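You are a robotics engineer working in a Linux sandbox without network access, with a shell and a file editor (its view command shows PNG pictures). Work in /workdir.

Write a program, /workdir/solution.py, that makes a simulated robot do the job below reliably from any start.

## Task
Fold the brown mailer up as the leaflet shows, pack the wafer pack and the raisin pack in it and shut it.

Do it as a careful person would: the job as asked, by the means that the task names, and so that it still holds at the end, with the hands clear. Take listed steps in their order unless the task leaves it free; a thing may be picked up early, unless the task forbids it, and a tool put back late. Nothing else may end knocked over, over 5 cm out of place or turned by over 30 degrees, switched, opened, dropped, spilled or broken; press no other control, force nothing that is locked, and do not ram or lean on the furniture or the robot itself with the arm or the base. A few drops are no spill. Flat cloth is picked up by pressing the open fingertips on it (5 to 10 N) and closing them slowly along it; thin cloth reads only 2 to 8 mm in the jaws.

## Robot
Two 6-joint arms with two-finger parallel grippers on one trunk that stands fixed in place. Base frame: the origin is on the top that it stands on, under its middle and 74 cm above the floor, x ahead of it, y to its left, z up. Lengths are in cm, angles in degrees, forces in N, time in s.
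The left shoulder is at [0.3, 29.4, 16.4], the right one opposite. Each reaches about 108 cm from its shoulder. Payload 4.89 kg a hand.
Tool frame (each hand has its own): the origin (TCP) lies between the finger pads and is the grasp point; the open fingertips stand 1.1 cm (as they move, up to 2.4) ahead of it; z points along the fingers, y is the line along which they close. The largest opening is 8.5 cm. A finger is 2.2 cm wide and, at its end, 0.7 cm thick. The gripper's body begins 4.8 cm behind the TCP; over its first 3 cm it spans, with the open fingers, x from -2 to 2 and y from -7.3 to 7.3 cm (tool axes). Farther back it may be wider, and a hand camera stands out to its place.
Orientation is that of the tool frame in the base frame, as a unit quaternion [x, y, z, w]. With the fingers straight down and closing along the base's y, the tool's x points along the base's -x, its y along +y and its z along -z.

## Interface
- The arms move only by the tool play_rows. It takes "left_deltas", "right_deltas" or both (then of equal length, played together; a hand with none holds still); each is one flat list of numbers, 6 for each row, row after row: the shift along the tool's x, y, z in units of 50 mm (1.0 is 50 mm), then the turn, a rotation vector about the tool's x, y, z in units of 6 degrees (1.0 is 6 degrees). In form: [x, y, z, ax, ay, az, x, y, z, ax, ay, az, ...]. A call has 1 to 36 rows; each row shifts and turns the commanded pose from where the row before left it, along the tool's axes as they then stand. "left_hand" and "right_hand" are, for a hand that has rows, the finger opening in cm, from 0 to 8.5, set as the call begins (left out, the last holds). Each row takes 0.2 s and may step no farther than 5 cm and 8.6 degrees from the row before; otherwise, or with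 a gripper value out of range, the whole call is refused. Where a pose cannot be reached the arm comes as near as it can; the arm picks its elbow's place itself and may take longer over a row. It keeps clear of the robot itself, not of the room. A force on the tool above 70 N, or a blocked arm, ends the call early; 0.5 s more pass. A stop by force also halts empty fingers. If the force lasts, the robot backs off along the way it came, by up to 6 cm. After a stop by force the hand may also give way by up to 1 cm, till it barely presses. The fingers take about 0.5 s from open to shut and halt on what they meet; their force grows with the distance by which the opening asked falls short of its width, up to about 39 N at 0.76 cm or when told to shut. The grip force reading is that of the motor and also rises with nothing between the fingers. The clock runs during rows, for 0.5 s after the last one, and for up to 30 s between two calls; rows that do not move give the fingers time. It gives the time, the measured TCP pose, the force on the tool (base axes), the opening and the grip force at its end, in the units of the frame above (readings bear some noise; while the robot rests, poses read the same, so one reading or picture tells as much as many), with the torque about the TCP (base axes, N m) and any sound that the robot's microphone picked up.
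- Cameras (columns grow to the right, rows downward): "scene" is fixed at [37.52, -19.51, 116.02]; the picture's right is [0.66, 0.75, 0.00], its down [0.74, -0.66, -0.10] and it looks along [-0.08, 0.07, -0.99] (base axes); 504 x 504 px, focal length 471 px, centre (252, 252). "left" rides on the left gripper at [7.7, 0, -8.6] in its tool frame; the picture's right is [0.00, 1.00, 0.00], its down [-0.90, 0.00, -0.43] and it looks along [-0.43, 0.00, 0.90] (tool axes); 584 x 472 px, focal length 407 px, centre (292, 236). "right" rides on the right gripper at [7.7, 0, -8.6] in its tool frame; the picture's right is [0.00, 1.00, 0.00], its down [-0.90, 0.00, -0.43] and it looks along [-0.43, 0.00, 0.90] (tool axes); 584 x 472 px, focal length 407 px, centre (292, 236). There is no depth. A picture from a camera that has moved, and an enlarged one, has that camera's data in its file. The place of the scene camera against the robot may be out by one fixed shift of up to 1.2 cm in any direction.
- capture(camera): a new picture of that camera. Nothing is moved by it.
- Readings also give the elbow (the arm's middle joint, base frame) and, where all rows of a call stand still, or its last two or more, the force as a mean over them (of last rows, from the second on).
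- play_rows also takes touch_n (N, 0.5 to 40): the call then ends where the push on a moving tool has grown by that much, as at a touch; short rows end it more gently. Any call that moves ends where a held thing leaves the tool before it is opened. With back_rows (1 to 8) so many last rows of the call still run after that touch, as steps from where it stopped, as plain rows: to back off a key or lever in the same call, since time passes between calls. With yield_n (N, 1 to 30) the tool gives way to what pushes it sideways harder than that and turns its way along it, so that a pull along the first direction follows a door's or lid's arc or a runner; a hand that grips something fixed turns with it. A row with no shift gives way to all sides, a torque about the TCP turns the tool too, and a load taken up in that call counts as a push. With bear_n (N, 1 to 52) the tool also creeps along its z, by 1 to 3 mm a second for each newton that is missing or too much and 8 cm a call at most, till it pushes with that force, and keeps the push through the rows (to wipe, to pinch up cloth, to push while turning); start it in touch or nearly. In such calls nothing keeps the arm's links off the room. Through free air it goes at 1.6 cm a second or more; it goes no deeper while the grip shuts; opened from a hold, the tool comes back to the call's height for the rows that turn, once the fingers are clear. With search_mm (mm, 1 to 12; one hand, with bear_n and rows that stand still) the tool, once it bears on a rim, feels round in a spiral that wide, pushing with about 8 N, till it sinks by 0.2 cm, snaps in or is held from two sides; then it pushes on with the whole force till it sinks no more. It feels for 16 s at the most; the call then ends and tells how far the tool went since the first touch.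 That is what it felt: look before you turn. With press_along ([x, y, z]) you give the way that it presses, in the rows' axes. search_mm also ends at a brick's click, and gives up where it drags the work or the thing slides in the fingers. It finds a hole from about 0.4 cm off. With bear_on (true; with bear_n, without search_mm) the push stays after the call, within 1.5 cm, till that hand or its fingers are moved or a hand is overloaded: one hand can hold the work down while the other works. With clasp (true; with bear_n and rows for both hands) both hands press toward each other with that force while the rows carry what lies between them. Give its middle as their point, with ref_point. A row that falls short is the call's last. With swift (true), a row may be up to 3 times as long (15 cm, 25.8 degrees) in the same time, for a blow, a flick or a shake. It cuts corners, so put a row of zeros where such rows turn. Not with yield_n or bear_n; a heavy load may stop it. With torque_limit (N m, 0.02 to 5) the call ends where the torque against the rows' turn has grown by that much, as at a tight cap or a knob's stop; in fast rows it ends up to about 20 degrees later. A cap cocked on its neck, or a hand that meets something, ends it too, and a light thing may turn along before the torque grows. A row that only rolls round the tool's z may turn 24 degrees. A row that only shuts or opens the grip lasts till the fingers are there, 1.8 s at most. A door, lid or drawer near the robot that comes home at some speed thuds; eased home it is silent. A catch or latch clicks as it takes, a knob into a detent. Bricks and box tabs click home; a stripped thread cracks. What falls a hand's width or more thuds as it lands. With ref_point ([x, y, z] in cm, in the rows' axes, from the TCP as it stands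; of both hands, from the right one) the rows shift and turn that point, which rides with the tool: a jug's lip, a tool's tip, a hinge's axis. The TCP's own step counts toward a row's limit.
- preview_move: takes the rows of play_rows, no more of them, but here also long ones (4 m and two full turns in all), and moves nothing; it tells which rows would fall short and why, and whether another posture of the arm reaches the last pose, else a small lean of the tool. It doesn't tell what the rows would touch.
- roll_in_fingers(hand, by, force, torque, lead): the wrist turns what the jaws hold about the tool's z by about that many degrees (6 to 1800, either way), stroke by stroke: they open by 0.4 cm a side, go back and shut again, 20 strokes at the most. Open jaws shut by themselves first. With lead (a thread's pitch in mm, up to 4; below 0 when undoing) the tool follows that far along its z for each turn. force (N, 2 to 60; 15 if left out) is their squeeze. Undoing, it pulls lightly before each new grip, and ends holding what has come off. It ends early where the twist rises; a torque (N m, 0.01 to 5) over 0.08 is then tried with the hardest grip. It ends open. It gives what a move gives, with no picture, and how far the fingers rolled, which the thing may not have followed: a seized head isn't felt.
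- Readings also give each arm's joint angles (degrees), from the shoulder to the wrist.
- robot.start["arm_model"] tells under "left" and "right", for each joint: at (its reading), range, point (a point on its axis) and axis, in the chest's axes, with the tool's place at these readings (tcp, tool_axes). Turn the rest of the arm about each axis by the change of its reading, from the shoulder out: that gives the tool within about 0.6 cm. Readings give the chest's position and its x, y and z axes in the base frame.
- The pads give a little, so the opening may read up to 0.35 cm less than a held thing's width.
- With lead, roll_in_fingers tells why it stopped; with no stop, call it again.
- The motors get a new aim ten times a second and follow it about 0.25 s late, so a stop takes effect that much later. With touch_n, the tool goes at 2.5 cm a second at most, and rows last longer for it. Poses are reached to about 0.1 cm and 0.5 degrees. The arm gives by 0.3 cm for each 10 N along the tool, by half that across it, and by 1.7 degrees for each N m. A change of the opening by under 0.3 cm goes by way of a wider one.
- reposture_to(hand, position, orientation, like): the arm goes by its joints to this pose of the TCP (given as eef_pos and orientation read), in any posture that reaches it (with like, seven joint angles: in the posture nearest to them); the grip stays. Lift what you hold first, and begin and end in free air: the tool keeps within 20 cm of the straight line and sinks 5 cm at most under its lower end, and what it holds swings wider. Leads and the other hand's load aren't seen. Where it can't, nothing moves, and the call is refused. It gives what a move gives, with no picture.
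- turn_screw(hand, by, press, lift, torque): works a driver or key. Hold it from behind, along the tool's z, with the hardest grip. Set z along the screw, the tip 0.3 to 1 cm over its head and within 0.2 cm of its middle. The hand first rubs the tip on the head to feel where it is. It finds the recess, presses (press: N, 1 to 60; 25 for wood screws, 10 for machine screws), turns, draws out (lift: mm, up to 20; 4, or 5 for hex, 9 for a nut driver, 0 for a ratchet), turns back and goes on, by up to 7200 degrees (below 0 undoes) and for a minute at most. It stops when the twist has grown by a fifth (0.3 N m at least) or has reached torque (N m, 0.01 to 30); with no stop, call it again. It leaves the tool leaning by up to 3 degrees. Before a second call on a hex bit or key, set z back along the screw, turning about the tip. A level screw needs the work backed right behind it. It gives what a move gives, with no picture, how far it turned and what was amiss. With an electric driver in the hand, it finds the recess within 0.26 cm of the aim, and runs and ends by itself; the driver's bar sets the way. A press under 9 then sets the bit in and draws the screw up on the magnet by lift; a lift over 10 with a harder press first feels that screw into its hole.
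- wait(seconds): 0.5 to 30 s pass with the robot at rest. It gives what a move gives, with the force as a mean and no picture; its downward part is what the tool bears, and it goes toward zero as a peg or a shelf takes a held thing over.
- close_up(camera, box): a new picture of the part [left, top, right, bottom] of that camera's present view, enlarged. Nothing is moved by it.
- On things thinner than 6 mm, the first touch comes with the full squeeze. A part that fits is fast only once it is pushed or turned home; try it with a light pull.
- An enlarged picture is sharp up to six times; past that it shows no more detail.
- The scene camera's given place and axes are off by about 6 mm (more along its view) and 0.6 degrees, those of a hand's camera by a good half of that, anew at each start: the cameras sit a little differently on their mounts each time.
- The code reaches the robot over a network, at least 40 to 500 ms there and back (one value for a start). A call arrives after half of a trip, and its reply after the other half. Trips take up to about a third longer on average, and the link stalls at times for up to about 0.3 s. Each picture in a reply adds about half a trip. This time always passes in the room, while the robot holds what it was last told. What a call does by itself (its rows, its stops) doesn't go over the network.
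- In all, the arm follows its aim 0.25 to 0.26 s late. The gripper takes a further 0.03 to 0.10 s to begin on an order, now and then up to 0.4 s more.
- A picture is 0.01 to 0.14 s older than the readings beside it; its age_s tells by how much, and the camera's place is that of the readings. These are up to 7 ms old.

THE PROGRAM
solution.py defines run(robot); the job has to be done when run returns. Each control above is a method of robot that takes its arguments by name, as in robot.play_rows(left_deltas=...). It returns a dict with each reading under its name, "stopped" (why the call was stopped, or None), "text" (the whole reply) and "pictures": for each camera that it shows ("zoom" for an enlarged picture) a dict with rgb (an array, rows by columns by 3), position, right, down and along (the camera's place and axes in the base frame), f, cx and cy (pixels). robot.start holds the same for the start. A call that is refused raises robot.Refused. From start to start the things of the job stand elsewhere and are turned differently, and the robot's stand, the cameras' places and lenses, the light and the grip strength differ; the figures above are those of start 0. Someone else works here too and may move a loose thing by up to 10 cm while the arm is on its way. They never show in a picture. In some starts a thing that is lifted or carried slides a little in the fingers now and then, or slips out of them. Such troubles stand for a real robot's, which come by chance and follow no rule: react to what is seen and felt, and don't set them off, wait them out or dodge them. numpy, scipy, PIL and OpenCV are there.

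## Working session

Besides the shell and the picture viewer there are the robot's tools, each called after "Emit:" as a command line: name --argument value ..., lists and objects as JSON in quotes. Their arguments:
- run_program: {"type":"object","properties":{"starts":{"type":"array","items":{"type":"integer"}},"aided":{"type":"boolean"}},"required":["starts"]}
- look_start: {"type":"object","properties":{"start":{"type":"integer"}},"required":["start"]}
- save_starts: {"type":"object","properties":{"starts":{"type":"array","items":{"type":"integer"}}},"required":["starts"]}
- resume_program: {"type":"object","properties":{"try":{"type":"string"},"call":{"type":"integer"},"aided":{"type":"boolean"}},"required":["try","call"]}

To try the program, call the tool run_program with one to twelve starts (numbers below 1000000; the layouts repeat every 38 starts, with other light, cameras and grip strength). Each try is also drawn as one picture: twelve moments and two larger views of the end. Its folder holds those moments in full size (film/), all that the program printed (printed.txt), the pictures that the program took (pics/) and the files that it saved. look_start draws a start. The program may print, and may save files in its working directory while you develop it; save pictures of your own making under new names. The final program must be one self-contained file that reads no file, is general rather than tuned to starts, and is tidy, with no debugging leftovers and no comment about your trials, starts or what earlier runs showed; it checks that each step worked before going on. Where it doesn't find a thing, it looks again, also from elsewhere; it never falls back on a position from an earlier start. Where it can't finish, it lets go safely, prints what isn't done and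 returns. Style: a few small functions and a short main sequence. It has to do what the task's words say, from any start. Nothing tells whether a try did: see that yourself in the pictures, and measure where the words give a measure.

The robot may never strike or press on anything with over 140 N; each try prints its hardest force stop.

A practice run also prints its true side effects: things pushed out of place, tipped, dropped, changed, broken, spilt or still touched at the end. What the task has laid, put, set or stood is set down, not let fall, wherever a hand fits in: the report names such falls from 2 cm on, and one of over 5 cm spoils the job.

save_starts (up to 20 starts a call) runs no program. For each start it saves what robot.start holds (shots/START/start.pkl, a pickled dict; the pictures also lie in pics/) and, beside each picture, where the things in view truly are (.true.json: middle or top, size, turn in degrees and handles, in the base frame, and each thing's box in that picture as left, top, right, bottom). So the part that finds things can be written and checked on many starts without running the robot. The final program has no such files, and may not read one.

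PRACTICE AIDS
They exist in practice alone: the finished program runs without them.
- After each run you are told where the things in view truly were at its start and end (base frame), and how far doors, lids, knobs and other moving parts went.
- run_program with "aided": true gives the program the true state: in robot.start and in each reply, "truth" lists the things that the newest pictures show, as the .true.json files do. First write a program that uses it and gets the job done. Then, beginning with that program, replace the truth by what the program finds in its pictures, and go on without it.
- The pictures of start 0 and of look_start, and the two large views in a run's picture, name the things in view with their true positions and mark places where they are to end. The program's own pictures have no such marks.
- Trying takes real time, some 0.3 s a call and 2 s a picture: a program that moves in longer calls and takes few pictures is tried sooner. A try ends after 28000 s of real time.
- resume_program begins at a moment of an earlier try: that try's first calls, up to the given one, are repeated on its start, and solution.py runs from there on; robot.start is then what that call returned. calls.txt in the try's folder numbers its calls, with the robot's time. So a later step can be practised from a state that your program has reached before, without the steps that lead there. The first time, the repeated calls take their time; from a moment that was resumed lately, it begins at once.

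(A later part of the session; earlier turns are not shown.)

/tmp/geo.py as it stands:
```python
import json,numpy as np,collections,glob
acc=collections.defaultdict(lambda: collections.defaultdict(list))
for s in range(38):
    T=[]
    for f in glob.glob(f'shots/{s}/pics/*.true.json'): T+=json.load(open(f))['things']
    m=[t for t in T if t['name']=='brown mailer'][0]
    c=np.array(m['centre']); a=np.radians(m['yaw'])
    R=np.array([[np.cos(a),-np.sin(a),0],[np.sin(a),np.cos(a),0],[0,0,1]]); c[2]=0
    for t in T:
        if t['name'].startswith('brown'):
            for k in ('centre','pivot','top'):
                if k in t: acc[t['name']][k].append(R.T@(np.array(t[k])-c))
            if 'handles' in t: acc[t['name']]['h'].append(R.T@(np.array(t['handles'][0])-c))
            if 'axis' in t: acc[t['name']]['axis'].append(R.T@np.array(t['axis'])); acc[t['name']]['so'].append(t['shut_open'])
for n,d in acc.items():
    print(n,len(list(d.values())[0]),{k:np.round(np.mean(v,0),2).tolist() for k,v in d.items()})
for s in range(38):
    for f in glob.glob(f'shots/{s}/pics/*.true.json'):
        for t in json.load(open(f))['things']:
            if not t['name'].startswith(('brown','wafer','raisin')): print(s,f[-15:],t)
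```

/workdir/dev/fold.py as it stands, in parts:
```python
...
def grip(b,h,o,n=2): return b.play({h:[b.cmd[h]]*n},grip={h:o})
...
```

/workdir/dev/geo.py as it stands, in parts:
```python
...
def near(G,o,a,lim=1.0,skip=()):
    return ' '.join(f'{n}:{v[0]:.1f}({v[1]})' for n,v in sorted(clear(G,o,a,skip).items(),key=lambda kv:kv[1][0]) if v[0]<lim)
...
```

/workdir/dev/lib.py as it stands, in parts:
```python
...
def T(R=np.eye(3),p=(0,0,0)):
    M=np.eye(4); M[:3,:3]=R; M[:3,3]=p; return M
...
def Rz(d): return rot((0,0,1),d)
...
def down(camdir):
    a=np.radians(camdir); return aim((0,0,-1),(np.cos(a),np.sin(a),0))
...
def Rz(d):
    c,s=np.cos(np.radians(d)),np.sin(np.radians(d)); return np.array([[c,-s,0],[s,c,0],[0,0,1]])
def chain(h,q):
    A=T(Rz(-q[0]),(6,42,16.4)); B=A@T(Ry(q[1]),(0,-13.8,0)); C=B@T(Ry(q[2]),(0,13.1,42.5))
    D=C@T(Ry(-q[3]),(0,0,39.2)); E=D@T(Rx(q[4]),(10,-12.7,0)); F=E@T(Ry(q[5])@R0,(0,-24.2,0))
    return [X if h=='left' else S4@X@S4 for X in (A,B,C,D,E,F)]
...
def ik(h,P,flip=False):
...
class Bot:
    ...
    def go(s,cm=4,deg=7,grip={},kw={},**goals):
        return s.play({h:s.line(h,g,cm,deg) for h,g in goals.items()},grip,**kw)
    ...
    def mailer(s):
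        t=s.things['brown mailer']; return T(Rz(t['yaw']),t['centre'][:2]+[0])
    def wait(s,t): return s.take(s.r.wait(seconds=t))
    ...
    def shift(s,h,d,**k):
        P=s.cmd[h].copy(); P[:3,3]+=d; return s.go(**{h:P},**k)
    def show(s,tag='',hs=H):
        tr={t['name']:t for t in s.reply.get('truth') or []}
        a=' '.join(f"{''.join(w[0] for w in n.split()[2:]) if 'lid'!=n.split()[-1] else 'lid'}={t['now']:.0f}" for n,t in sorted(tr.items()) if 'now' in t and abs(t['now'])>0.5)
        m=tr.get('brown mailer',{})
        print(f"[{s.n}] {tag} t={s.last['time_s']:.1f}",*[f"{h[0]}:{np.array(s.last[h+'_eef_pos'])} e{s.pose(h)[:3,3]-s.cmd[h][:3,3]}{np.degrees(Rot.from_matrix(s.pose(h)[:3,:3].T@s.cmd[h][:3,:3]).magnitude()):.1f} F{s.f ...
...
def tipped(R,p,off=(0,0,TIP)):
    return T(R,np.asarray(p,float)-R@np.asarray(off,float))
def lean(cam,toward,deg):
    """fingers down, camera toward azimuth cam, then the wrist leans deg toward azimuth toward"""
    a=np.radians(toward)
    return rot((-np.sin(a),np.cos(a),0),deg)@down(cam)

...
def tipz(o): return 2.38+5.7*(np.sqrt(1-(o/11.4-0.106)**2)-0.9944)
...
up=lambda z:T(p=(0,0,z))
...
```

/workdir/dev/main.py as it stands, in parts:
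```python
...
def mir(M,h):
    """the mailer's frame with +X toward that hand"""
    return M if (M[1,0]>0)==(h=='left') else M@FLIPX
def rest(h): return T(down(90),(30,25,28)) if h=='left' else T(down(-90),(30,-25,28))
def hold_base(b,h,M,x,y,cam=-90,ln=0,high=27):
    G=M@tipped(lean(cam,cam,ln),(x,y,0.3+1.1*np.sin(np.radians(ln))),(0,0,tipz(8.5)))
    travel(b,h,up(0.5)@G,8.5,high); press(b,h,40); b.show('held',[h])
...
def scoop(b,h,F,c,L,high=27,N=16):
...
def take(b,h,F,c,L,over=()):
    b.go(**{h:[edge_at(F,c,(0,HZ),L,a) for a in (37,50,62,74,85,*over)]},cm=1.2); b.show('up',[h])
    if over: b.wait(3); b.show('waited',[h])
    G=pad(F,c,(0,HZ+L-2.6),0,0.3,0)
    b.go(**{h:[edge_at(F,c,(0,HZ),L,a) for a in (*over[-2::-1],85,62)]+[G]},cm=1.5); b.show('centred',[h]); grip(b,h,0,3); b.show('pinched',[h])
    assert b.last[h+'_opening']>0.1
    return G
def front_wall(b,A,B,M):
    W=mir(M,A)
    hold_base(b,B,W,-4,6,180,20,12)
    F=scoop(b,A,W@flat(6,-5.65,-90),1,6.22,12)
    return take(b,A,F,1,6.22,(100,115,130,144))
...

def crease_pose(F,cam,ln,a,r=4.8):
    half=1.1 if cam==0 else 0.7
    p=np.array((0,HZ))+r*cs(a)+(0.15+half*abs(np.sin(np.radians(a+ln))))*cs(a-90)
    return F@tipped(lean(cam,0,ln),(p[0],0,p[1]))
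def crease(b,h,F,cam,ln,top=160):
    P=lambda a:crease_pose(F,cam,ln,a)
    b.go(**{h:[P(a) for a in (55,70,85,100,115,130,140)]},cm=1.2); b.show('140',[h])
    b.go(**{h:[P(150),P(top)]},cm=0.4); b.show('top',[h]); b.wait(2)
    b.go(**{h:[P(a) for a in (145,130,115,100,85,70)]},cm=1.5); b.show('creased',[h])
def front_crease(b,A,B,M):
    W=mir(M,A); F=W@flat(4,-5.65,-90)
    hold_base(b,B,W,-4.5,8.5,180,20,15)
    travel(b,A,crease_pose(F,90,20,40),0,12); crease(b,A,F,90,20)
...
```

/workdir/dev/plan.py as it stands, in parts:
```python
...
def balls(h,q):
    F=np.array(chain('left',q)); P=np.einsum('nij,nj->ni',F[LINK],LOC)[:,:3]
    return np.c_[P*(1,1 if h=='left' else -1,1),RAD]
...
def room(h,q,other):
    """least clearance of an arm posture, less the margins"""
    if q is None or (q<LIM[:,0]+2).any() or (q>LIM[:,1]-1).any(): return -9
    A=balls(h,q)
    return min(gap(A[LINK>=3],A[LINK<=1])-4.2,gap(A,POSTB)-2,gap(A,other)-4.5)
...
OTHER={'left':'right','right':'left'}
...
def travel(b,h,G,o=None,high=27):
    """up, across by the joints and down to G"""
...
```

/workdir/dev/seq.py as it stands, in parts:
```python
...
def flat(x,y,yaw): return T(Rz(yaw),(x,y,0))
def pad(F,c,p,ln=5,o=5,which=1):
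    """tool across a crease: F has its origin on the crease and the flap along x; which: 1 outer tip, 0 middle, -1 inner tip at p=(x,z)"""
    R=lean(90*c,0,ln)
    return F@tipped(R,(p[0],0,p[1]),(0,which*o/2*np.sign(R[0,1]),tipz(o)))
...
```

```bash
cd /workdir; cat > /tmp/w/t.py <<'EOF'
import sys; sys.path.insert(0,'/workdir/dev')
from main import *
import itertools
res=[]
for (lx,ly,yaw) in ((27,16,87),(27,16,80),(25,16,80),(22,16,80)):
  W=flat(lx,ly,yaw); res=[]
  for B,xh,X0,ln in itertools.product(H,(-4,0,4),(-7,-5,-3,0,3),(32,38)):
    A=OTHER[B]
    hold=W@tipped(lean(-90,-90,25),(xh,-0.5,0.77),(0,0,tipz(8.5))); qh=ik(B,hold); ob=balls(B,qh)
    F=W@flat(X0,5.65,90); R=lean(0,0,ln); S=lambda y,z:W@tipped(Rz(90)@R,(X0,y,z))
    rs=[room(A,ik(A,G),ob) for G in [S(27,21),S(17,3.5)]+[crease_pose(F,0,ln,a) for a in (55,90,130,160)]]
    res.append((round(min(rs),1),B,xh,X0,ln,np.round(rs,1).tolist()))
  print(lx,ly,yaw)
  for r in sorted(res,reverse=True)[:4]: print('  ',r)
W=flat(27,16,87)
G=pad(W@flat(-3,22.89,90),-1,(0,3.2),0,0.3,0)
for xh in (-4,0,4):
    hold=W@tipped(lean(-90,-90,25),(xh,-0.5,0.77),(0,0,tipz(8.5))); ob=balls('right',ik('right',hold))
    print(xh,[round(room('left',ik('left',T(p=W[:3,:3]@(0,*(17.24*cs(l)-(17.24,0))))@G),ob),1) for l in (0,50,88,100,110)])
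EOF
python /tmp/w/t.py
```

```text
27 16 87
   (np.float64(-0.3), 'right', 4, -5, 38, [4.0, -0.3, 2.6, 2.8, 0.3, -0.2])
   (np.float64(-0.3), 'right', 4, -5, 32, [3.6, 0.1, 2.8, 3.4, 0.2, -0.3])
   (np.float64(-1.1), 'right', 4, -3, 38, [5.7, 1.6, 0.6, 0.9, -0.6, -1.1])
   (np.float64(-1.2), 'right', 4, -3, 32, [5.3, 1.9, 0.9, 1.5, -0.6, -1.2])
27 16 80
   (np.float64(0.2), 'right', 4, -7, 32, [5.8, 0.2, 2.0, 2.8, 1.4, 1.0])
   (np.float64(0.1), 'right', 4, -7, 38, [6.3, 0.1, 1.5, 2.0, 1.5, 1.0])
   (np.float64(-0.3), 'right', 4, -5, 32, [7.4, 0.9, 0.0, 0.9, 0.2, -0.3])
   (np.float64(-0.5), 'right', 4, -5, 38, [7.8, 0.8, -0.5, 0.1, 0.3, -0.2])
25 16 80
   (np.float64(-0.2), 'right', 4, -5, 38, [8.9, 1.6, -0.1, 0.3, 0.3, -0.2])
   (np.float64(-0.3), 'right', 4, -5, 32, [8.4, 1.6, 0.3, 1.0, 0.2, -0.3])
   (np.float64(-0.4), 'right', 4, -7, 38, [7.5, -0.4, 1.9, 2.3, 1.5, 1.0])
   (np.float64(-0.4), 'right', 4, -7, 32, [6.9, -0.4, 2.3, 2.9, 1.4, 1.0])
22 16 80
   (np.float64(-0.2), 'right', 4, -5, 38, [10.7, 1.6, 0.9, 1.0, 0.3, -0.2])
   (np.float64(-0.2), 'right', 4, -7, 38, [9.4, -0.2, 0.0, 1.7, 1.5, 1.0])
   (np.float64(-0.3), 'right', 4, -5, 32, [10.2, 1.5, 1.1, 1.5, 0.2, -0.3])
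   (np.float64(-0.4), 'right', 4, -7, 32, [9.0, -0.4, 0.4, 2.3, 1.4, 1.0])
-4 [np.float64(4.0), np.float64(8.5), np.float64(0.4), np.float64(-2.0), np.float64(-4.1)]
0 [np.float64(4.0), np.float64(7.3), np.float64(-1.9), np.float64(-4.4), np.float64(-6.5)]
4 [np.float64(4.0), np.float64(6.8), np.float64(-3.2), np.float64(-6.4), np.float64(-8.5)]
```

```bash
cd /workdir; python - <<'EOF'
s=open('dev/main.py').read()
i=s.index('def front_wall'); j=s.index('def crease_pose')
s=s[:i]+s[j:]
i=s.index('def front_crease')
s=s[:i]+'''def fetch(b,A,B,M,L):
    W=mir(M,A)
    hold_base(b,B,W,-4,6,180,20,12)
    F=scoop(b,A,W@flat(6,-5.65,-90),1,6.22,12); G=take(b,A,F,1,6.22)
    travel(b,B,T(down(-90),(25,-12,15)),high=15)
    b.go(cm=1.5,deg=4,**{A:L@np.linalg.inv(b.mailer())@G}); b.show('at L')
    grip(b,A,5); travel(b,A,up(14)@pad(mir(L,A)@flat(-3,22.89,90),-1,(6.66,0),6),high=15); b.show('let go')
def back_wall(b,A,B,M):
    W=mir(M,A)
    hold_base(b,B,W,-4,-2.5,-90,35,15)
    F=scoop(b,A,W@flat(-3,22.89,90),-1,5.66,15); G=take(b,A,F,-1,5.66)
    W=F@np.linalg.inv(flat(-3,22.89,90))
    K=lambda l:T(p=W[:3,:3]@(0,*(17.24*cs(l)-(17.24,0))))@G
    b.go(cm=1.5,**{A:[K(l) for l in (10,20,35,55,75,88,100,108)]}); b.show('lifted')
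    b.go(cm=2,**{A:[K(l) for l in (88,75,62)]}); grip(b,A,5); b.shift(A,(0,0,7)); b.show('free',[A])
    F=W@flat(-4.5,5.65,90); R=lean(0,0,32); S=lambda y,z:W@tipped(Rz(90)@R,(-4.5,y,z))
    travel(b,A,S(26,21),0,26); b.go(**{A:S(16,3.5)}); b.show('behind',[A])
    crease(b,A,F,0,32)
    b.go(**{A:[S(16,3.5),S(24,14),S(24,26)]}); b.show('out')
    return W
def front_crease(b,A,B,W):
    F=W@flat(-2,-5.65,-90)
    hold_base(b,B,W,-16.5,0,180,20,27)
    travel(b,A,crease_pose(F,90,20,30),0,30); crease(b,A,F,90,20); b.shift(A,(0,0,10)); b.show('front done')
def opening(b):
    M=b.mailer(); A,B='left','right'
    for h in H: travel(b,h,rest(h))
    fetch(b,A,B,M,flat(27,16,84))
    W=back_wall(b,A,B,b.mailer()); front_crease(b,A,B,W)
'''
open('dev/main.py','w').write(s)
EOF
cat > /tmp/w/t.py <<'EOF'
import sys; sys.path.insert(0,'/workdir/dev')
from main import *
import geo
M=W=flat(27,16,84)
hold=W@tipped(lean(-90,-90,35),(-4,-2.5,0.93),(0,0,tipz(8.5))); ob=balls('right',ik('right',hold)); print(ik('right',hold))
F=W@flat(-4.5,5.65,90); R=lean(0,0,32); S=lambda y,z:W@tipped(Rz(90)@R,(-4.5,y,z))
for n,G in [('hi',S(26,21)),('lo',S(16,3.5)),('o',S(24,14))]+[(a,crease_pose(F,0,32,a)) for a in (55,90,130,160)]:
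    q=ik('left',G); print(n,q,room('left',q,ob))
print(geo.near(np.linalg.inv(M)@hold,8.5,dict(bw=156,lid=-46,fw=51),2))
G=pad(W@flat(-3,22.89,90),-1,(0,3.2),0,0.3,0)
print([round(room('left',ik('left',T(p=W[:3,:3]@(0,*(17.24*cs(l)-(17.24,0))))@G),ob),1) for l in (0,50,88,100,108)])
G=pad(W@flat(-3,22.89,90),-1,(6.1,0),6); q=ik('left',G); print(q,room('left',q,ob))
hold=W@tipped(lean(180,180,20),(-16.5,0,0.68),(0,0,tipz(8.5))); ob=balls('right',ik('right',hold)); print(ik('right',hold),room('right',ik('right',hold),ob+100))
F=W@flat(-2,-5.65,-90)
for a in (30,90,160):
    G=crease_pose(F,90,20,a); q=ik('left',G); print(a,q,room('left',q,ob),geo.near(np.linalg.inv(M)@G,0,dict(bw=88,lid=-24,fw=max(51,min(a,156))),2))
EOF
python /tmp/w/t.py
cat > solution.py <<'EOF'
import sys; sys.path.insert(0,'/workdir/dev')
from main import *
def run(robot):
    b=Bot(robot); b.show('start'); opening(b)
EOF
```

```text
[  42.31   34.53   96.12  105.68   64.64 -137.4 ]
hi [102.09 -24.95 130.84 102.09 121.8   97.17] 5.122725011710987
lo [ 81.34  -4.4  155.43 160.02 120.84  72.85] 1.773326302803401
o [ 98.18 -21.36 140.69 117.97 121.97  92.57] 4.326240209021282
55 [ 67.4   -1.05 157.01 172.62 117.73  57.26] 1.1582154438477366
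90 [ 62.09  -4.12 155.9  171.   116.09  51.6 ] 1.8654279920153671
130 [ 55.25   0.96 155.5  178.65 113.67  44.54] -0.886182438315732
160 [ 52.51   8.24 155.72 187.23 112.61  41.79] -3.3459942319108205
lid:-0.4(block) base:-0.0(pad+) tf:0.0(block) low:0.2(pad+) table:0.3(pad+) fw:1.1(knuckle+) lfe:1.1(knuckle+) bw:1.8(pad-) llw:1.8(pad+) lbe:1.9(pad+)
[np.float64(3.1), np.float64(9.6), np.float64(4.5), np.float64(1.7), np.float64(0.1)]
[ 78.51 -12.46 156.7  146.05  95.72 -17.58] 1.3575840419765983
[ 40.1   13.29 142.85 170.84  76.28 -42.12] 9.602738356593136
30 [ 21.36  14.34 119.76 114.76  84.8  -75.53] 9.234225409580095 fw:0.1(back-) table:1.8(pad+)
90 [ 22.61   7.37 122.79 110.93  84.39 -74.34] 8.157446608905929 fw:-0.3(back-)
160 [ 24.76   5.35 131.28 117.62  83.68 -72.3 ] 5.75110444168449 fw:-0.4(pad-) base:1.4(pad+) table:1.7(pad+)
```

```bash
cd /workdir; cat > /tmp/w/t.py <<'EOF'
import sys; sys.path.insert(0,'/workdir/dev')
from main import *
M=W=flat(27,16,84)
def worst(A,B):
    d=np.linalg.norm(A[:,None,:3]-B[None,:,:3],axis=2)-A[:,None,3]-B[None,:,3]; i,j=np.unravel_index(d.argmin(),d.shape); return round(d.min(),1),LINK[i],LOC[i,:3],LINK[j],LOC[j,:3]
for xh in (-4,0,2,4):
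  hold=W@tipped(lean(-90,-90,35),(xh,-2.5,0.93),(0,0,tipz(8.5))); ob=balls('right',ik('right',hold))
  for X0,ln in ((-4.5,32),(-4.5,42),(-6.5,35)):
    F=W@flat(X0,5.65,90); q=ik('left',crease_pose(F,0,ln,158)); print(xh,X0,ln,worst(balls('left',q),ob),round(room('left',ik('left',crease_pose(F,0,ln,60)),ob),1))
  G=pad(W@flat(-3,22.89,90),-1,(0,3.2),0,0.3,0)
  print([round(room('left',ik('left',T(p=W[:3,:3]@(0,*(17.24*cs(l)-(17.24,0))))@G),ob),1) for l in (0,50,88,100,108)])
EOF
python /tmp/w/t.py
```

```text
-4 -4.5 32 (np.float64(1.3), np.int64(5), array([0., 0., 1.]), np.int64(5), array([0., 0., 1.])) 1.3
-4 -4.5 42 (np.float64(1.5), np.int64(5), array([0., 0., 1.]), np.int64(5), array([0., 0., 1.])) 0.7
-4 -6.5 35 (np.float64(1.9), np.int64(5), array([0., 0., 1.]), np.int64(5), array([0., 0., 1.])) 3.0
[np.float64(3.1), np.float64(9.6), np.float64(4.5), np.float64(1.7), np.float64(0.1)]
0 -4.5 32 (np.float64(2.9), np.int64(5), array([0., 0., 1.]), np.int64(5), array([0., 0., 1.])) 1.3
0 -4.5 42 (np.float64(3.1), np.int64(5), array([0., 0., 1.]), np.int64(5), array([0., 0., 1.])) 0.7
0 -6.5 35 (np.float64(4.4), np.int64(5), array([0., 0., 1.]), np.int64(5), array([0., 0., 1.])) 3.0
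[np.float64(3.1), np.float64(9.6), np.float64(3.1), np.float64(-0.2), np.float64(-2.2)]
2 -4.5 32 (np.float64(4.3), np.int64(5), array([0., 0., 1.]), np.int64(5), array([0., 0., 1.])) 1.3
2 -4.5 42 (np.float64(4.5), np.int64(5), array([0., 0., 1.]), np.int64(5), array([0., 0., 1.])) 0.7
2 -6.5 35 (np.float64(6.0), np.int64(5), array([0., 0., 1.]), np.int64(5), array([0., 0., 1.])) 3.0
[np.float64(3.1), np.float64(9.6), np.float64(2.7), np.float64(-0.7), np.float64(-3.0)]
4 -4.5 32 (np.float64(6.0), np.int64(5), array([0., 0., 1.]), np.int64(5), array([0., 0., 1.])) 1.3
4 -4.5 42 (np.float64(6.1), np.int64(5), array([0., 0., 1.]), np.int64(5), array([0., 0., 1.])) 0.7
4 -6.5 35 (np.float64(7.2), np.int64(5), array([0., 0., 1.]), np.int64(5), array([ 0. , -4.3, -6.3])) 3.0
[np.float64(3.1), np.float64(9.6), np.float64(2.6), np.float64(-1.0), np.float64(-3.3)]
```

```bash
cd /workdir; sed -i 's/W@flat(-4.5,5.65,90)/W@flat(-5.5,5.65,90)/; s/(-4.5,y,z)/(-5.5,y,z)/; s/hold_base(b,B,W,-4,-2.5,-90,35,15)/hold_base(b,B,W,-3.5,-2.5,-90,35,15)/' dev/main.py; grep -n "5.5" dev/main.py | head
```

```text
67:    b.go(cm=1.5,**{A:[K(l) for l in (10,20,35,55,75,88,100,108)]}); b.show('lifted')
69:    F=W@flat(-5.5,5.65,90); R=lean(0,0,32); S=lambda y,z:W@tipped(Rz(90)@R,(-5.5,y,z))
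```

Emit:
run_program --starts '[5]' --aided true

```text
start 5: the program ran to its end; ended at 131 s after 62 calls; force stops 0; side effects: mailer left inner is still touched; picture: runs/060_start5/film.png
truly, at the start (base frame, cm): brown mailer middle [29.7, -0.6, 0.2], turned 94.0 degrees; wafer pack middle [29.3, -33.9, 0.9], turned 156.0 degrees; brown mailer inside top [29.3, -0.7, 0.3], turned 94.0 degrees; raisin pack middle [23.6, 42.6, 0.9], turned -154.0 degrees; brown mailer right front ear middle [37.5, 11.4, 0.2], turned to -0.0 degrees (shut 90.0, open 0.0); brown mailer right inner wall middle [28.3, 18.7, 0.2], turned to 0.0 degrees (shut 90.0, open 0.0); brown mailer right wall top middle [28.6, 15.3, 0.2], turned to 0.0 degrees (shut 90.0, open 0.0); brown mailer left front ear middle [39.1, -11.5, 0.2], turned to -0.0 degrees (shut 90.0, open 0.0); brown mailer right outer wall middle [28.8, 11.8, 0.2], turned to -0.0 degrees (shut 90.0, open 0.0); brown mailer front wall middle [38.4, 0.0, 0.2], turned to 0.0 degrees (shut 90.0, open 0.0); brown mailer left inner wall middle [31.0, -20.0, 0.2], turned to 0.0 degrees (shut 90.0, open 0.0); brown mailer left wall top middle [30.8, -16.6, 0.2], turned to 0.0 degrees (shut 90.0, open 0.0); brown mailer left outer wall middle [30.6, -13.1, 0.2], turned to -0.0 degrees (shut 90.0, open 0.0); brown mailer right back ear middle [20.2, 10.2, 0.2], turned to 0.0 degrees (shut 90.0, open 0.0)
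truly, at the end (base frame, cm): brown mailer middle [25.0, 16.2, 0.2], turned 88.0 degrees; wafer pack middle [29.3, -33.9, 0.9], turned 156.0 degrees; brown mailer inside top [24.6, 16.2, 0.3], turned 88.0 degrees; brown mailer left wall top middle [24.4, 0.2, 0.1], turned to -1.3 degrees (shut 90.0, open 0.0); brown mailer left inner wall middle [24.2, -3.2, 0.1], turned to 1.5 degrees (shut 90.0, open 0.0); brown mailer left outer wall middle [24.5, 3.7, 0.2], turned to -0.0 degrees (shut 90.0, open 0.0); brown mailer left back ear middle [16.1, 5.1, 1.3], turned to 0.1 degrees (shut 90.0, open 0.0); brown mailer left front ear middle [32.7, 4.3, 1.9], turned to 0.0 degrees (shut 90.0, open 0.0); brown mailer left lid wing middle [14.4, 6.1, 7.9], turned to -7.8 degrees (shut 90.0, open 0.0); brown mailer front wall middle [33.3, 15.8, 1.9], turned to 34.9 degrees (shut 90.0, open 0.0); brown mailer tuck flap middle [15.2, 16.6, 15.4], turned to -47.3 degrees (shut 90.0, open 0.0); brown mailer back wall middle [16.5, 16.5, 1.3], turned to 21.9 degrees (shut 90.0, open 0.0); brown mailer right front ear middle [33.7, 27.3, 1.9], turned to -0.0 degrees (shut 90.0, open 0.0); brown mailer lid middle [15.1, 16.6, 7.8], turned to 84.4 degrees (shut 90.0, open 0.0); brown mailer right back ear middle [17.1, 28.0, 1.3], turned to 0.2 degrees (shut 90.0, open 0.0); mailer leaflet middle [-18.0, 2.1, 13.3], turned 96.0 degrees
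truly, parts that move: brown mailer right front ear turns from 90 (shut) to 0 (open) degrees: -0 at the start, -0 to -0 on the way, -0 at the end; brown mailer right inner wall turns from 90 (shut) to 0 (open) degrees: 0 at the start, 0 to 0 on the way, -0 at the end; brown mailer right wall top turns from 90 (shut) to 0 (open) degrees: 0 at the start, -0.1 to 0 on the way, -0.1 at the end; brown mailer left front ear turns from 90 (shut) to 0 (open) degrees: -0 at the start, -0 to -0 on the way, 0 at the end; brown mailer right outer wall turns from 90 (shut) to 0 (open) degrees: -0 at the start, -0 to 0.5 on the way, 0.5 at the end; brown mailer front wall turns from 90 (shut) to 0 (open) degrees: 0 at the start, 0 to 89.4 on the way, 34.9 at the end; brown mailer left inner wall turns from 90 (shut) to 0 (open) degrees: 0 at the start, -0.1 to 1.5 on the way, 1.5 at the end; brown mailer left wall top turns from 90 (shut) to 0 (open) degrees: 0 at the start, -1.3 to 0 on the way, -1.3 at the end
2] 86.0 0 fw=50 tf=27
[38] up t=72.7 l:[ 3.94 14.55  5.95] e[ 0.09 -0.03  0.02]0.3 F[-2.5  0.7  0.5] o5.02 | M [25.5, 16.1, 0.2] 86.0 0 fw=50 lid=2 tf=78
[39] centred t=74.2 l:[ 2.05 14.75  5.61] e[ 0.05  0.04 -0.04]0.6 F[-1.2  0.6 -0.4] o5.02 | M [25.5, 16.1, 0.2] 86.0 0 bw=2 fw=50 lid=3 tf=55
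[40] pinched t=75.8 l:[ 2.3  14.68  5.68] e[ 0.3  -0.03  0.03]0.9 F[4.2 1.1 1.5] o0.32 | M [25.5, 16.1, 0.2] 86.0 0 fw=50 tf=88
[41] lifted t=81.6 l:[24.53 13.13 22.14] e[ 0.02 -0.    0.09]0.4 F[-0.2  2.   1.7] o0.29 r:[28.52 12.61  1.71] e[ 0.38  0.11 -0.02]0.6 F[ 2.2 -1.9 41.7] o8.62 | M [25.5, 16.2, 0.2] 86.0 0 bw=102 fw=50 lid=7 tf=-19
[44] free t=86.5 l:[11.35 14.13 27.81] e[ 0.22  0.06 -0.07]0.2 F[-0.4 -1.  -0.3] o5.02 | M [25.4, 16.1, 0.2] 86.0 0 bw=43 fw=50 lid=1 tf=9
[46] behind t=91.8 l:[ 6.78 11.76  6.01] e[-0.66 -0.06  0.49]1.2 F[-16.6   0.3  13.9] o0.0 | M [25.5, 16.2, 0.2] 86.0 0 bw=37 fw=50 lid=2 tf=25
[47] 140 t=95.8 l:[21.19 10.7   6.58] e[-0.05 -0.16  1.04]0.8 F[-0.7 -0.8 27. ] o0.0 | M [25.7, 16.2, 0.2] 86.0 0 bw=64 fw=50 llw=-5 low=1 lid=139 rlw=-5 tf=-84
[48] top t=97.4 l:[22.25 10.54  5.68] e[ 0.11 -0.25  1.46]1.4 F[ 0.8  1.1 40.6] o0.0 | M [25.7, 16.2, 0.1] 86.0 0 bw=64 fw=50 llw=-13 low=1 lid=142 rlw=-14 tf=-87
[49] creased t=102.3 l:[15.02 11.29  6.53] e[ 0.04 -0.    0.22]0.2 F[-0.3 -0.9  0.8] o0.0 | M [25.7, 16.2, 0.2] 86.0 0 bw=20 fw=50 llw=-8 low=1 lid=123 tf=-47
[50] out t=104.7 l:[-0.71 12.43 28.04] e[-0.17  0.05  0.02]0.1 F[-0.8  0.1 -0.9] o0.0 r:[28.68 12.58  1.69] e[ 0.54  0.08 -0.04]0.8 F[ 6.5 -3.4 39.9] o8.62 | M [25.6, 16.2, 0.2] 86.0 0 bw=22 fw=50 llw=-8 low=1 lid=85
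[54] held t=114.4 r:[23.82 -0.8   1.59] e[0. 0. 0.]0.0 F[-3.8 -5.4 39.8] o8.52 | M [25.6, 16.2, 0.2] 86.0 0 bw=22 fw=50 liw=1 llw=-8 lwt=-1 lid=85 tf=-47
[57] 140 t=123.6 l:[27.9  14.03  5.9 ] e[-0.04  0.13  0.08]0.1 F[-0.7 -0.3 -0.4] o0.0 | M [25.0, 16.2, 0.2] 88.0 0 bw=22 fw=35 liw=2 llw=-8 lwt=-1 lid=84 tf=-47
[58] top t=125.6 l:[26.84 14.03  4.31] e[-0.07  0.06  0.09]0.1 F[ 0.2  0.4 -0.6] o0.0 | M [25.0, 16.2, 0.2] 88.0 0 bw=22 fw=35 liw=2 llw=-8 lwt=-1 lid=84 tf=-47
[59] creased t=130.1 l:[33.77 13.56  6.74] e[-0.02  0.07  0.08]0.1 F[ 0.2 -0.8 -0.7] o0.0 | M [25.0, 16.2, 0.2] 88.0 0 bw=22 fw=35 liw=2 llw=-8 lwt=-1 lid=84 tf=-47
[60] front done t=131.3 l:[33.61 13.58 16.64] e[-0.18  0.09 -0.02]0.2 F[-0.4  0.7  0.2] o0.0 r:[23.72 -0.82  1.57] e[-0.1  -0.02 -0.02]0.6 F[-6.7 -5.9 39.8] o8.59 | M [25.0, 16.2, 0.2] 88.0 0 bw=22 fw=35 liw=2 llw=-8 lwt=-1 lid=84 tf=-47
```

```bash
cd /workdir; cut -c1-200 runs/060_start5/printed.txt | sed 's/ e\[[^]]*\][0-9.]*//g' | sed -n 1,24p
```

```text
[0] start t=0.0 l:[50.04 25.37 28.55] F[ 0.8 -0.3  0. ] o8.52 r:[ 63.72 -23.61  25.31] F[ 0.9  0.7 -0.1] o8.5 | M [29.7, -0.6, 0.2] 94.0 0 
[6] held t=12.8 r:[23.96 -5.59  1.57] F[-6.7 -3.1 39.7] o8.57 | M [29.7, -0.6, 0.2] 94.0 0 
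[9] landed 0.45 0.04 True t=18.6 l:[39.32  5.97  2.38] F[ 0.7 -1.7 -0.5] o5.05 | M [29.7, -0.6, 0.2] 94.0 0 
[11] touch t=20.9 l:[39.26  6.04  2.35] F[ 2.6 -0.5 -0.5] o5.05 | M [29.7, -0.6, 0.2] 94.0 0 
[12] pressed -0.10 t=22.5 l:[38.86  5.95  2.37] F[ 2.6 -0.8  1.9] o5.05 | M [29.7, -0.6, 0.2] 94.0 0 
[13] pressed -0.60 t=24.1 l:[38.62  6.06  2.33] F[12.5  3.  -0.7] o5.23 | M [29.6, -0.5, 0.2] 94.0 0 
[14] pressed -0.81 t=25.6 l:[38.51  6.12  2.37] F[16.   4.6 -0.3] o5.23 | M [29.6, -0.5, 0.2] 95.0 0 
edge -0.03
[15] arc t=29.2 l:[35.1   5.77  7.93] F[6.8 3.3 8.1] o5.16 | M [29.5, -0.5, 0.2] 95.0 0 fw=62
[16] again t=31.4 l:[38.06  6.02  2.82] F[0.7 0.5 0.1] o5.04 | M [29.5, -0.5, 0.2] 95.0 0 fw=27
[17] up t=33.8 l:[33.01  5.76  6.41] F[ 3.7  2.1 -0.2] o5.06 | M [29.5, -0.5, 0.2] 95.0 0 fw=83
[18] centred t=35.2 l:[34.82  5.83  6.16] F[ 0.9 -0.1 -0.7] o5.08 | M [29.5, -0.5, 0.2] 95.0 0 fw=66
[19] pinched t=36.9 l:[34.77  5.83  6.3 ] F[-0.6 -0.8  4.9] o0.36 | M [29.6, -0.5, 0.2] 95.0 0 fw=89
[22] at L t=42.5 l:[33.23 21.13  6.27] F[ 0.  -2.   5.5] o0.27 r:[ 25.17 -11.97  14.98] F[ 0.6 -0.4  0. ] o8.54 | M [26.9, 15.9, 0.2] 84.0 0 fw=89
[25] let go t=47.8 l:[-0.22 15.77 16.8 ] F[ 0.8  1.1 -0.8] o4.96 r:[ 25.17 -11.97  14.98] F[-0.2  0.1 -0.5] o8.54 | M [25.1, 16.1, 0.2] 86.0 0 
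[28] held t=55.1 r:[28.14 12.5   1.73] F[-8.  -4.  38.7] o8.58 | M [25.1, 16.1, 0.2] 86.0 0 fw=50
[31] landed 0.45 0.05 True t=59.3 l:[-1.96 15.06  2.39] F[ 0.1 -0.5  0. ] o4.96 | M [25.1, 16.1, 0.2] 86.0 0 fw=50
[33] touch t=62.4 l:[-1.3  15.01  2.39] F[-2.5  0.4  1.6] o5.06 | M [25.1, 16.1, 0.2] 86.0 0 fw=50
[34] pressed -0.52 t=64.1 l:[-1.03 15.    2.32] F[-13.2   2.    1.9] o5.18 | M [25.3, 16.1, 0.2] 86.0 0 fw=50
[35] pressed -0.70 t=65.3 l:[-0.88 14.97  2.33] F[-15.8   0.7   2. ] o5.21 | M [25.4, 16.1, 0.2] 86.0 0 fw=50
edge 0.05
[36] arc t=68.9 l:[ 2.16 14.74  7.33] F[-7.3  1.7  6.9] o5.09 | M [25.5, 16.1, 0.2] 86.0 0 fw=50 tf=61
[37] again t=70.9 l:[-0.68 15.01  2.52] F[-0.4  0.1 -0.5] o4.98 | M [25.5, 16.1, 0.2] 86.0 0 fw=50 tf=27
[38] up t=72.7 l:[ 3.94 14.55  5.95] F[-2.5  0.7  0.5] o5.02 | M [25.5, 16.1, 0.2] 86.0 0 fw=50 lid=2 tf=78
```

```bash
cd /workdir; python - <<'EOF'
s=open('dev/main.py').read()
i=s.index('def fetch')
s=s[:i]+'''def swung(F,deg): return F@T(p=(0,0,HZ))@T(Ry(-deg))@T(p=(0,0,-HZ))@np.linalg.inv(F)
def fetch(b,A,B,M,L):
    W=mir(M,A)
    hold_base(b,B,W,-4,6,180,20,12)
    F=scoop(b,A,W@flat(6,-5.65,-90),1,6.22,12); G=take(b,A,F,1,6.22)
    carry(b,A,B,F,G,L)
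def carry(b,A,B,F,G,L):
    b.wait(2); G=swung(F,-36)@G; b.go(cm=1,deg=5,**{A:G}); b.show('relaxed',[A])
    travel(b,B,T(down(-90),(25,-12,15)),high=15)
    b.go(cm=1.5,deg=4,**{A:L@np.linalg.inv(b.mailer())@G}); b.show('at L')
    grip(b,A,4); b.go(**{A:b.cmd[A]@T(p=(0,0,-5))}); travel(b,A,up(14)@pad(mir(L,A)@flat(-3,22.89,90),-1,(6.66,0),6),high=15); b.show('let go')
def back_wall(b,A,B,M):
    W=mir(M,A)
    hold_base(b,B,W,-3.5,-2.5,-90,35,15)
    F=scoop(b,A,W@flat(-3,22.89,90),-1,5.66,15); G=take(b,A,F,-1,5.66)
    W=F@np.linalg.inv(flat(-3,22.89,90))
    K=lambda l:T(p=W[:3,:3]@(0,*(17.24*cs(l)-(17.24,0))))@G
    b.go(cm=1.5,**{A:[K(l) for l in (10,20,35,55,75,88,100,108)]}); b.show('lifted'); b.wait(3)
    b.go(cm=2,**{A:[K(l) for l in (88,75,65)]}); grip(b,A,5); b.shift(A,(0,0,7)); b.show('free',[A])
    F=W@flat(-5.5,5.65,90); R=lean(0,0,32); S=lambda y,z:W@tipped(Rz(90)@R,(-5.5,y,z))
    travel(b,A,S(26,19),0,26); b.go(**{A:S(16.5,3.5)}); b.show('behind',[A])
    crease(b,A,F,0,32)
    b.go(**{A:[S(17,3.5),S(24,14),S(24,26)]}); b.show('out')
    return W
def front_crease(b,A,B,W):
    F=W@flat(-2,-5.65,-90)
    hold_base(b,B,W,-16.5,0,180,20,27)
    travel(b,A,crease_pose(F,90,20,25,7),0,30); crease(b,A,F,90,20); b.shift(A,(0,0,10)); b.show('front done')
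def opening(b):
    M=b.mailer(); A,B='left','right'
    for h in H: travel(b,h,rest(h))
    fetch(b,A,B,M,flat(27,16,84))
    W=back_wall(b,A,B,b.mailer()); front_crease(b,A,B,W)
'''
s=s.replace("b.show('top',[h]); b.wait(2)","b.show('top',[h]); b.wait(3)")
open('dev/main.py','w').write(s)
EOF
cat > solution.py <<'EOF'
import sys; sys.path.insert(0,'/workdir/dev')
from main import *
def run(robot):
    b=Bot(robot); b.show('start'); A,B='left','right'
    F=flat(29.7,-0.6,94)@flat(6,-5.65,-90); G=pad(F,1,(0,HZ+6.22-2.6),0,0.3,0)
    carry(b,A,B,F,G,flat(27,16,84))
    W=back_wall(b,A,B,b.mailer()); front_crease(b,A,B,W)
EOF
```

```text
(no output)
```

Emit:
resume_program --try "runs/060_start5" --call 19 --aided true

```text
start 5: the program ran to its end; ended at 144 s after 48 calls; force stops 0; side effects: mailer left inner is still touched; picture: runs/061_start5/film.png
truly, at the start (base frame, cm): brown mailer middle [29.7, -0.6, 0.2], turned 94.0 degrees; wafer pack middle [29.3, -33.9, 0.9], turned 156.0 degrees; brown mailer inside top [29.3, -0.7, 0.3], turned 94.0 degrees; raisin pack middle [23.6, 42.6, 0.9], turned -154.0 degrees; brown mailer right front ear middle [37.5, 11.4, 0.2], turned to -0.0 degrees (shut 90.0, open 0.0); brown mailer right inner wall middle [28.3, 18.7, 0.2], turned to 0.0 degrees (shut 90.0, open 0.0); brown mailer right wall top middle [28.6, 15.3, 0.2], turned to 0.0 degrees (shut 90.0, open 0.0); brown mailer left front ear middle [39.1, -11.5, 0.2], turned to -0.0 degrees (shut 90.0, open 0.0); brown mailer right outer wall middle [28.8, 11.8, 0.2], turned to -0.0 degrees (shut 90.0, open 0.0); brown mailer front wall middle [38.4, 0.0, 0.2], turned to 0.0 degrees (shut 90.0, open 0.0); brown mailer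 left inner wall middle [31.0, -20.0, 0.2], turned to 0.0 degrees (shut 90.0, open 0.0); brown mailer left wall top middle [30.8, -16.6, 0.2], turned to 0.0 degrees (shut 90.0, open 0.0); brown mailer left outer wall middle [30.6, -13.1, 0.2], turned to -0.0 degrees (shut 90.0, open 0.0); brown mailer right back ear middle [20.2, 10.2, 0.2], turned to 0.0 degrees (shut 90.0, open 0.0)
truly, at the end (base frame, cm): brown mailer middle [27.4, 16.3, 0.2], turned 85.0 degrees; wafer pack middle [29.3, -33.9, 0.9], turned 156.0 degrees; brown mailer inside top [27.0, 16.4, 0.3], turned 85.0 degrees; raisin pack middle [23.6, 42.6, 0.9], turned -154.0 degrees; brown mailer left wall top middle [26.0, 0.4, 0.1], turned to -1.2 degrees (shut 90.0, open 0.0); brown mailer left inner wall middle [25.7, -3.0, 0.1], turned to 1.4 degrees (shut 90.0, open 0.0); brown mailer left outer wall middle [26.3, 3.9, 0.2], turned to -0.0 degrees (shut 90.0, open 0.0); brown mailer left back ear middle [19.6, 5.5, 3.0], turned to -11.7 degrees (shut 90.0, open 0.0); brown mailer left front ear middle [32.9, 4.4, 3.1], turned to -16.3 degrees (shut 90.0, open 0.0); brown mailer front wall middle [33.2, 15.8, 3.3], turned to 86.2 degrees (shut 90.0, open 0.0); brown mailer left lid wing middle [17.2, 6.7, 11.3], turned to 0.2 degrees (shut 90.0, open 0.0); brown mailer back wall middle [21.1, 16.9, 3.3], turned to 78.3 degrees (shut 90.0, open 0.0); brown mailer lid middle [18.2, 17.1, 11.3], turned to -13.1 degrees (shut 90.0, open 0.0); brown mailer right front ear middle [34.9, 27.1, 3.1], turned to -16.3 degrees (shut 90.0, open 0.0); brown mailer tuck flap middle [13.9, 17.5, 18.3], turned to -19.8 degrees (shut 90.0, open 0.0); brown mailer right lid wing middle [19.1, 27.6, 11.3], turned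 to 0.3 degrees (shut 90.0, open 0.0)
truly, parts that move: brown mailer right front ear turns from 90 (shut) to 0 (open) degrees: -0 at the start, -38.9 to -0 on the way, -16.3 at the end; brown mailer right inner wall turns from 90 (shut) to 0 (open) degrees: 0 at the start, 0 to 0 on the way, -0 at the end; brown mailer right wall top turns from 90 (shut) to 0 (open) degrees: 0 at the start, 0 to 0 on the way, -0 at the end; brown mailer left front ear turns from 90 (shut) to 0 (open) degrees: -0 at the start, -38.9 to -0 on the way, -16.3 at the end; brown mailer right outer wall turns from 90 (shut) to 0 (open) degrees: -0 at the start, -0 to 0.4 on the way, 0 at the end; brown mailer front wall turns from 90 (shut) to 0 (open) degrees: 0 at the start, 0 to 151.8 on the way, 86.2 at the end; brown mailer left inner wall turns from 90 (shut) to 0 (open) degrees: 0 at the start, -0.1 to 1.4 on the way, 1.4 at the end; brown mailer left wall top turns from 90 (shut) to 0 (open) degrees: 0 at the start, -1.2 to 0 on the way, -1.2 at the end
5 F[-4.3 -0.7 -4.2] o0.0 | M [27.6, 16.2, 0.2] 84.0 0 bw=50 fw=49 lid=1 tf=8
   ! the left forearm leant on something, up to 65 N | hardest press of base, trunk or arm so far: 64 N
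[31] 140 t=105.8 l:[23.11 10.93  5.73] e[-0.12  0.05  0.19]0.5 F[-5.2 -3.5  5.8] o0.0 | M [27.8, 16.3, 0.2] 84.0 0 bw=133 fw=48 lid=-9 tf=-21
   ! hardest press of base, trunk or arm so far: 64 N
[32] top t=107.5 l:[23.87 10.85  4.82] e[-0.25  0.07  0.6 ]0.9 F[-11.3   3.   16.6] o0.0 | M [27.8, 16.3, 0.2] 84.0 0 bw=145 fw=48 lbe=-21 lid=-29 tf=-21
   ! hardest press of base, trunk or arm so far: 64 N
[33] creased t=113.3 l:[17.12 11.52  6.38] e[ 0.14 -0.01  0.07]0.4 F[ 0.2 -0.7  0.6] o0.0 | M [27.8, 16.3, 0.2] 84.0 0 bw=90 fw=48 lbe=-12 lid=-13 tf=-20
   ! hardest press of base, trunk or arm so far: 64 N
[34] out t=115.9 l:[ 1.33 13.17 28.03] e[-0.18  0.01  0.01]0.2 F[-0.2  0.3 -0.4] o0.0 r:[30.49 12.25  1.7 ] e[ 0.59  0.1  -0.01]0.9 F[ 7.8 -2.2 40.1] o8.62 | M [27.8, 16.3, 0.2] 84.0 0 bw=79 fw=48 lbe=-12 lid=-13 tf=-20
   ! hardest press of base, trunk or arm so far: 64 N
   ! hardest press of base, trunk or arm so far: 64 N
   ! hardest press of base, trunk or arm so far: 64 N
   ! hardest press of base, trunk or arm so far: 64 N
[38] held t=125.6 r:[25.46 -0.89  1.59] e[0. 0. 0.]0.0 F[-3.5 -5.3 38. ] o8.54 | M [27.7, 16.2, 0.2] 84.0 0 bw=79 fw=48 lbe=-12 liw=1 lwt=-1 lid=-13 tf=-20
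   ! hardest press of base, trunk or arm so far: 64 N
   ! hardest press of base, trunk or arm so far: 64 N
   ! hardest press of base, trunk or arm so far: 64 N
[41] 140 t=135.6 l:[30.15 13.71  5.99] e[0.13 0.03 0.17]0.4 F[ 4.6 -0.8  2.4] o0.0 | M [27.4, 16.3, 0.2] 85.0 0 bw=78 fw=137 lbe=-12 lfe=-2 liw=1 lwt=-1 lid=-13 rbe=-12 rfe=-2
   ! hardest press of base, trunk or arm so far: 64 N
[42] top t=137.4 l:[29.52 13.74  5.34] e[ 0.52 -0.05  1.12]0.3 F[ 8.3  4.4 31.1] o0.0 | M [27.4, 16.3, 0.2] 85.0 0 bw=78 fw=146 lbe=-12 lfe=-16 liw=1 lwt=-1 lid=-13 rbe=-12 rfe=-16
   ! hardest press of base, trunk or arm so far: 64 N
[43] creased t=142.9 l:[35.79 13.04  6.68] e[-0.07 -0.03  0.02]0.1 F[0.1 0.1 0.2] o0.0 | M [27.4, 16.3, 0.2] 85.0 0 bw=78 fw=86 lbe=-12 lfe=-16 liw=1 lwt=-1 lid=-13 rbe=-12 rfe=-16
   ! hardest press of base, trunk or arm so far: 64 N
[44] front done t=144.1 l:[35.91 13.15 16.69] e[0.05 0.08 0.03]0.2 F[ 0.   0.9 -0.9] o0.0 r:[25.44 -0.8   1.58] e[-0.02  0.09 -0.01]0.9 F[-2.2 -3.3 37.8] o8.62 | M [27.4, 16.3, 0.2] 85.0 0 bw=78 fw=86 lbe=-12 lfe=-16 liw=1 lwt=-1 lid=-13 rfe=-16 tf=-20
```

```bash
cd /workdir; grep -v "^   ! hardest" runs/061_start5/printed.txt | cut -c1-220 | sed -n 1,22p; python - <<'EOF'
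import sys; sys.path.insert(0,'/workdir/dev')
from main import *
W=flat(27.6,16.2,84); F=W@flat(-5.5,5.65,90); R=lean(0,0,32); S=lambda y,z:W@tipped(Rz(90)@R,(-5.5,y,z))
for n,G in [('lo',S(16.5,3.5))]+[(a,crease_pose(F,0,32,a)) for a in (55,90,130,160)]:
    q=ik('left',G); B=balls('left',q); print(n,q,[ (k,round((B[LINK==k][:,2]-B[LINK==k][:,3]).min(),1)) for k in (2,3,5)], chain('left',q)[3][:3,3],chain('left',q)[2][:3,3])
EOF
```

```text
[0] start t=36.9 l:[34.77  5.85  6.28] e[0. 0. 0.]0.0 F[-0.5 -1.1  4.2] o0.33 r:[23.97 -5.57  1.58] e[0. 0. 0.]0.0 F[-5.9 -2.2 39.2] o8.59 | M [29.6, -0.5, 0.2] 95.0 0 fw=89
[1] relaxed t=41.7 l:[38.5   5.94  5.08] e[ 0.06 -0.09  0.01]0.7 F[-1.   5.4  4.5] o0.28 | M [29.7, -0.6, 0.2] 94.0 0 fw=53
[4] at L t=47.4 l:[36.85 20.91  5.15] e[ 0.07 -0.2   0.08]0.6 F[-0.5 -0.6  1.4] o0.28 r:[ 24.97 -11.79  15.15] e[-0.03  0.21  0.15]0.2 F[0.2 0.1 0.1] o8.52 | M [27.0, 16.0, 0.2] 84.0 0 fw=54
[8] let go t=53.7 l:[-0.5  15.61 16.51] e[-0.05 -0.26  0.17]0.4 F[0.5 0.2 0.7] o4.0 r:[ 24.97 -11.79  15.14] e[-0.03  0.21  0.14]0.2 F[-0.1  0.4 -0.2] o8.52 | M [27.1, 16.0, 0.2] 84.0 0 
[11] held t=61.0 r:[29.9  12.15  1.71] e[0. 0. 0.]0.0 F[-8.9 -4.5 40.6] o8.56 | M [27.1, 16.0, 0.2] 84.0 0 fw=49
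[14] landed 0.45 0.08 True t=65.3 l:[ 0.39 15.9   2.42] e[0.19 0.09 0.  ]0.2 F[-0.1  0.3  1.1] o5.02 | M [27.1, 16.1, 0.2] 84.0 0 fw=49
[16] touch t=68.0 l:[ 0.72 15.85  2.36] e[0.01 0.09 0.  ]0.5 F[-2.9 -0.5  0. ] o5.04 | M [27.1, 16.1, 0.2] 84.0 0 fw=49
[17] pressed -0.56 t=69.6 l:[ 0.97 15.85  2.35] e[-0.24  0.15 -0.01]0.7 F[-12.5   2.    1.7] o5.21 | M [27.3, 16.1, 0.2] 84.0 0 fw=49
[18] pressed -0.77 t=71.0 l:[ 1.   15.85  2.33] e[-0.41  0.17 -0.03]0.7 F[-13.7   1.4   3.8] o5.21 | M [27.3, 16.1, 0.2] 84.0 0 fw=49
[19] pressed -0.92 t=72.2 l:[ 1.19 15.85  2.35] e[-0.38  0.18 -0.01]0.8 F[-16.9   2.4   1.9] o5.26 | M [27.5, 16.1, 0.2] 84.0 0 fw=49
edge -0.11
[20] arc t=75.8 l:[ 4.29 15.58  7.36] e[-0.09  0.21  0.14]0.8 F[-8.6  4.3  9.6] o5.16 | M [27.6, 16.1, 0.2] 84.0 0 fw=49 tf=62
[21] again t=77.8 l:[ 1.54 15.84  2.48] e[ 0.09  0.16 -0.08]0.3 F[0.9 0.2 0.4] o5.0 | M [27.6, 16.1, 0.2] 84.0 0 fw=49 tf=28
[22] up t=79.7 l:[ 5.97 15.24  5.88] e[-0.01  0.04 -0.05]0.2 F[-2.2 -0.2  1.6] o5.03 | M [27.6, 16.1, 0.2] 84.0 0 fw=49 lid=2 tf=79
[23] centred t=81.1 l:[ 4.2  15.39  5.64] e[ 0.07 -0.01 -0.01]0.3 F[-1.7  1.   0.7] o5.03 | M [27.6, 16.1, 0.2] 84.0 0 bw=1 fw=49 lid=3 tf=56
[24] pinched t=82.7 l:[ 4.37 15.34  5.7 ] e[ 0.24 -0.06  0.05]0.8 F[0.9 0.6 0.8] o0.31 | M [27.6, 16.1, 0.2] 84.0 0 fw=49 tf=88
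[25] lifted t=88.5 l:[26.51 12.98 22.15] e[-0.07 -0.06  0.1 ]0.4 F[-1.2 -2.6  2.7] o0.31 r:[30.33 12.24  1.71] e[0.43 0.09 0.  ]0.5 F[ 1.9 -0.4 40.3] o8.62 | M [27.6, 16.1, 0.2] 84.0 0 bw=102 fw=49 lid=7 tf=-19
[28] free t=96.5 l:[14.15 14.37 28.23] e[ 0.12  0.01 -0.05]0.3 F[0.2 0.9 0.6] o5.03 | M [27.5, 16.1, 0.2] 84.0 0 bw=51 fw=49 lid=1 tf=6
   ! the left forearm leant on something, up to 14 N
[30] behind t=101.8 l:[ 8.96 12.46  5.58] e[-0.01  0.08  0.06]0.5 F[-4.3 -0.7 -4.2] o0.0 | M [27.6, 16.2, 0.2] 84.0 0 bw=50 fw=49 lid=1 tf=8
   ! the left forearm leant on something, up to 65 N | hardest press of base, trunk or arm so far: 64 N
[31] 140 t=105.8 l:[23.11 10.93  5.73] e[-0.12  0.05  0.19]0.5 F[-5.2 -3.5  5.8] o0.0 | M [27.8, 16.3, 0.2] 84.0 0 bw=133 fw=48 lid=-9 tf=-21
lo [ 81.58  -3.25 154.38 159.97 120.88  73.14] [(2, np.float64(20.9)), (3, np.float64(20.4)), (5, np.float64(2.7))] [ 7.72 25.56 24.5 ] [ 4.95 44.28 58.83]
55 [ 67.06   0.21 155.88 172.92 117.63  56.9 ] [(2, np.float64(19.4)), (3, np.float64(18.8)), (5, np.float64(2.6))] [11.61 26.95 23.06] [ 5.42 41.58 58.9 ]
90 [ 61.95  -2.71 154.72 171.29 116.04  51.44] [(2, np.float64(20.6)), (3, np.float64(19.9)), (5, np.float64(4.2))] [13.09 27.21 24.24] [ 4.44 43.45 58.85]
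130 [ 55.35   2.16 154.19 178.5  113.71  44.64] [(2, np.float64(19.3)), (3, np.float64(18.6)), (5, np.float64(3.4))] [15.27 27.35 22.96] [ 6.33 40.29 58.87]
160 [ 52.7    9.07 154.34 186.61 112.68  41.98] [(2, np.float64(17.2)), (3, np.float64(16.4)), (5, np.float64(1.4))] [16.29 27.34 20.8 ] [ 9.5  36.24 58.37]
```

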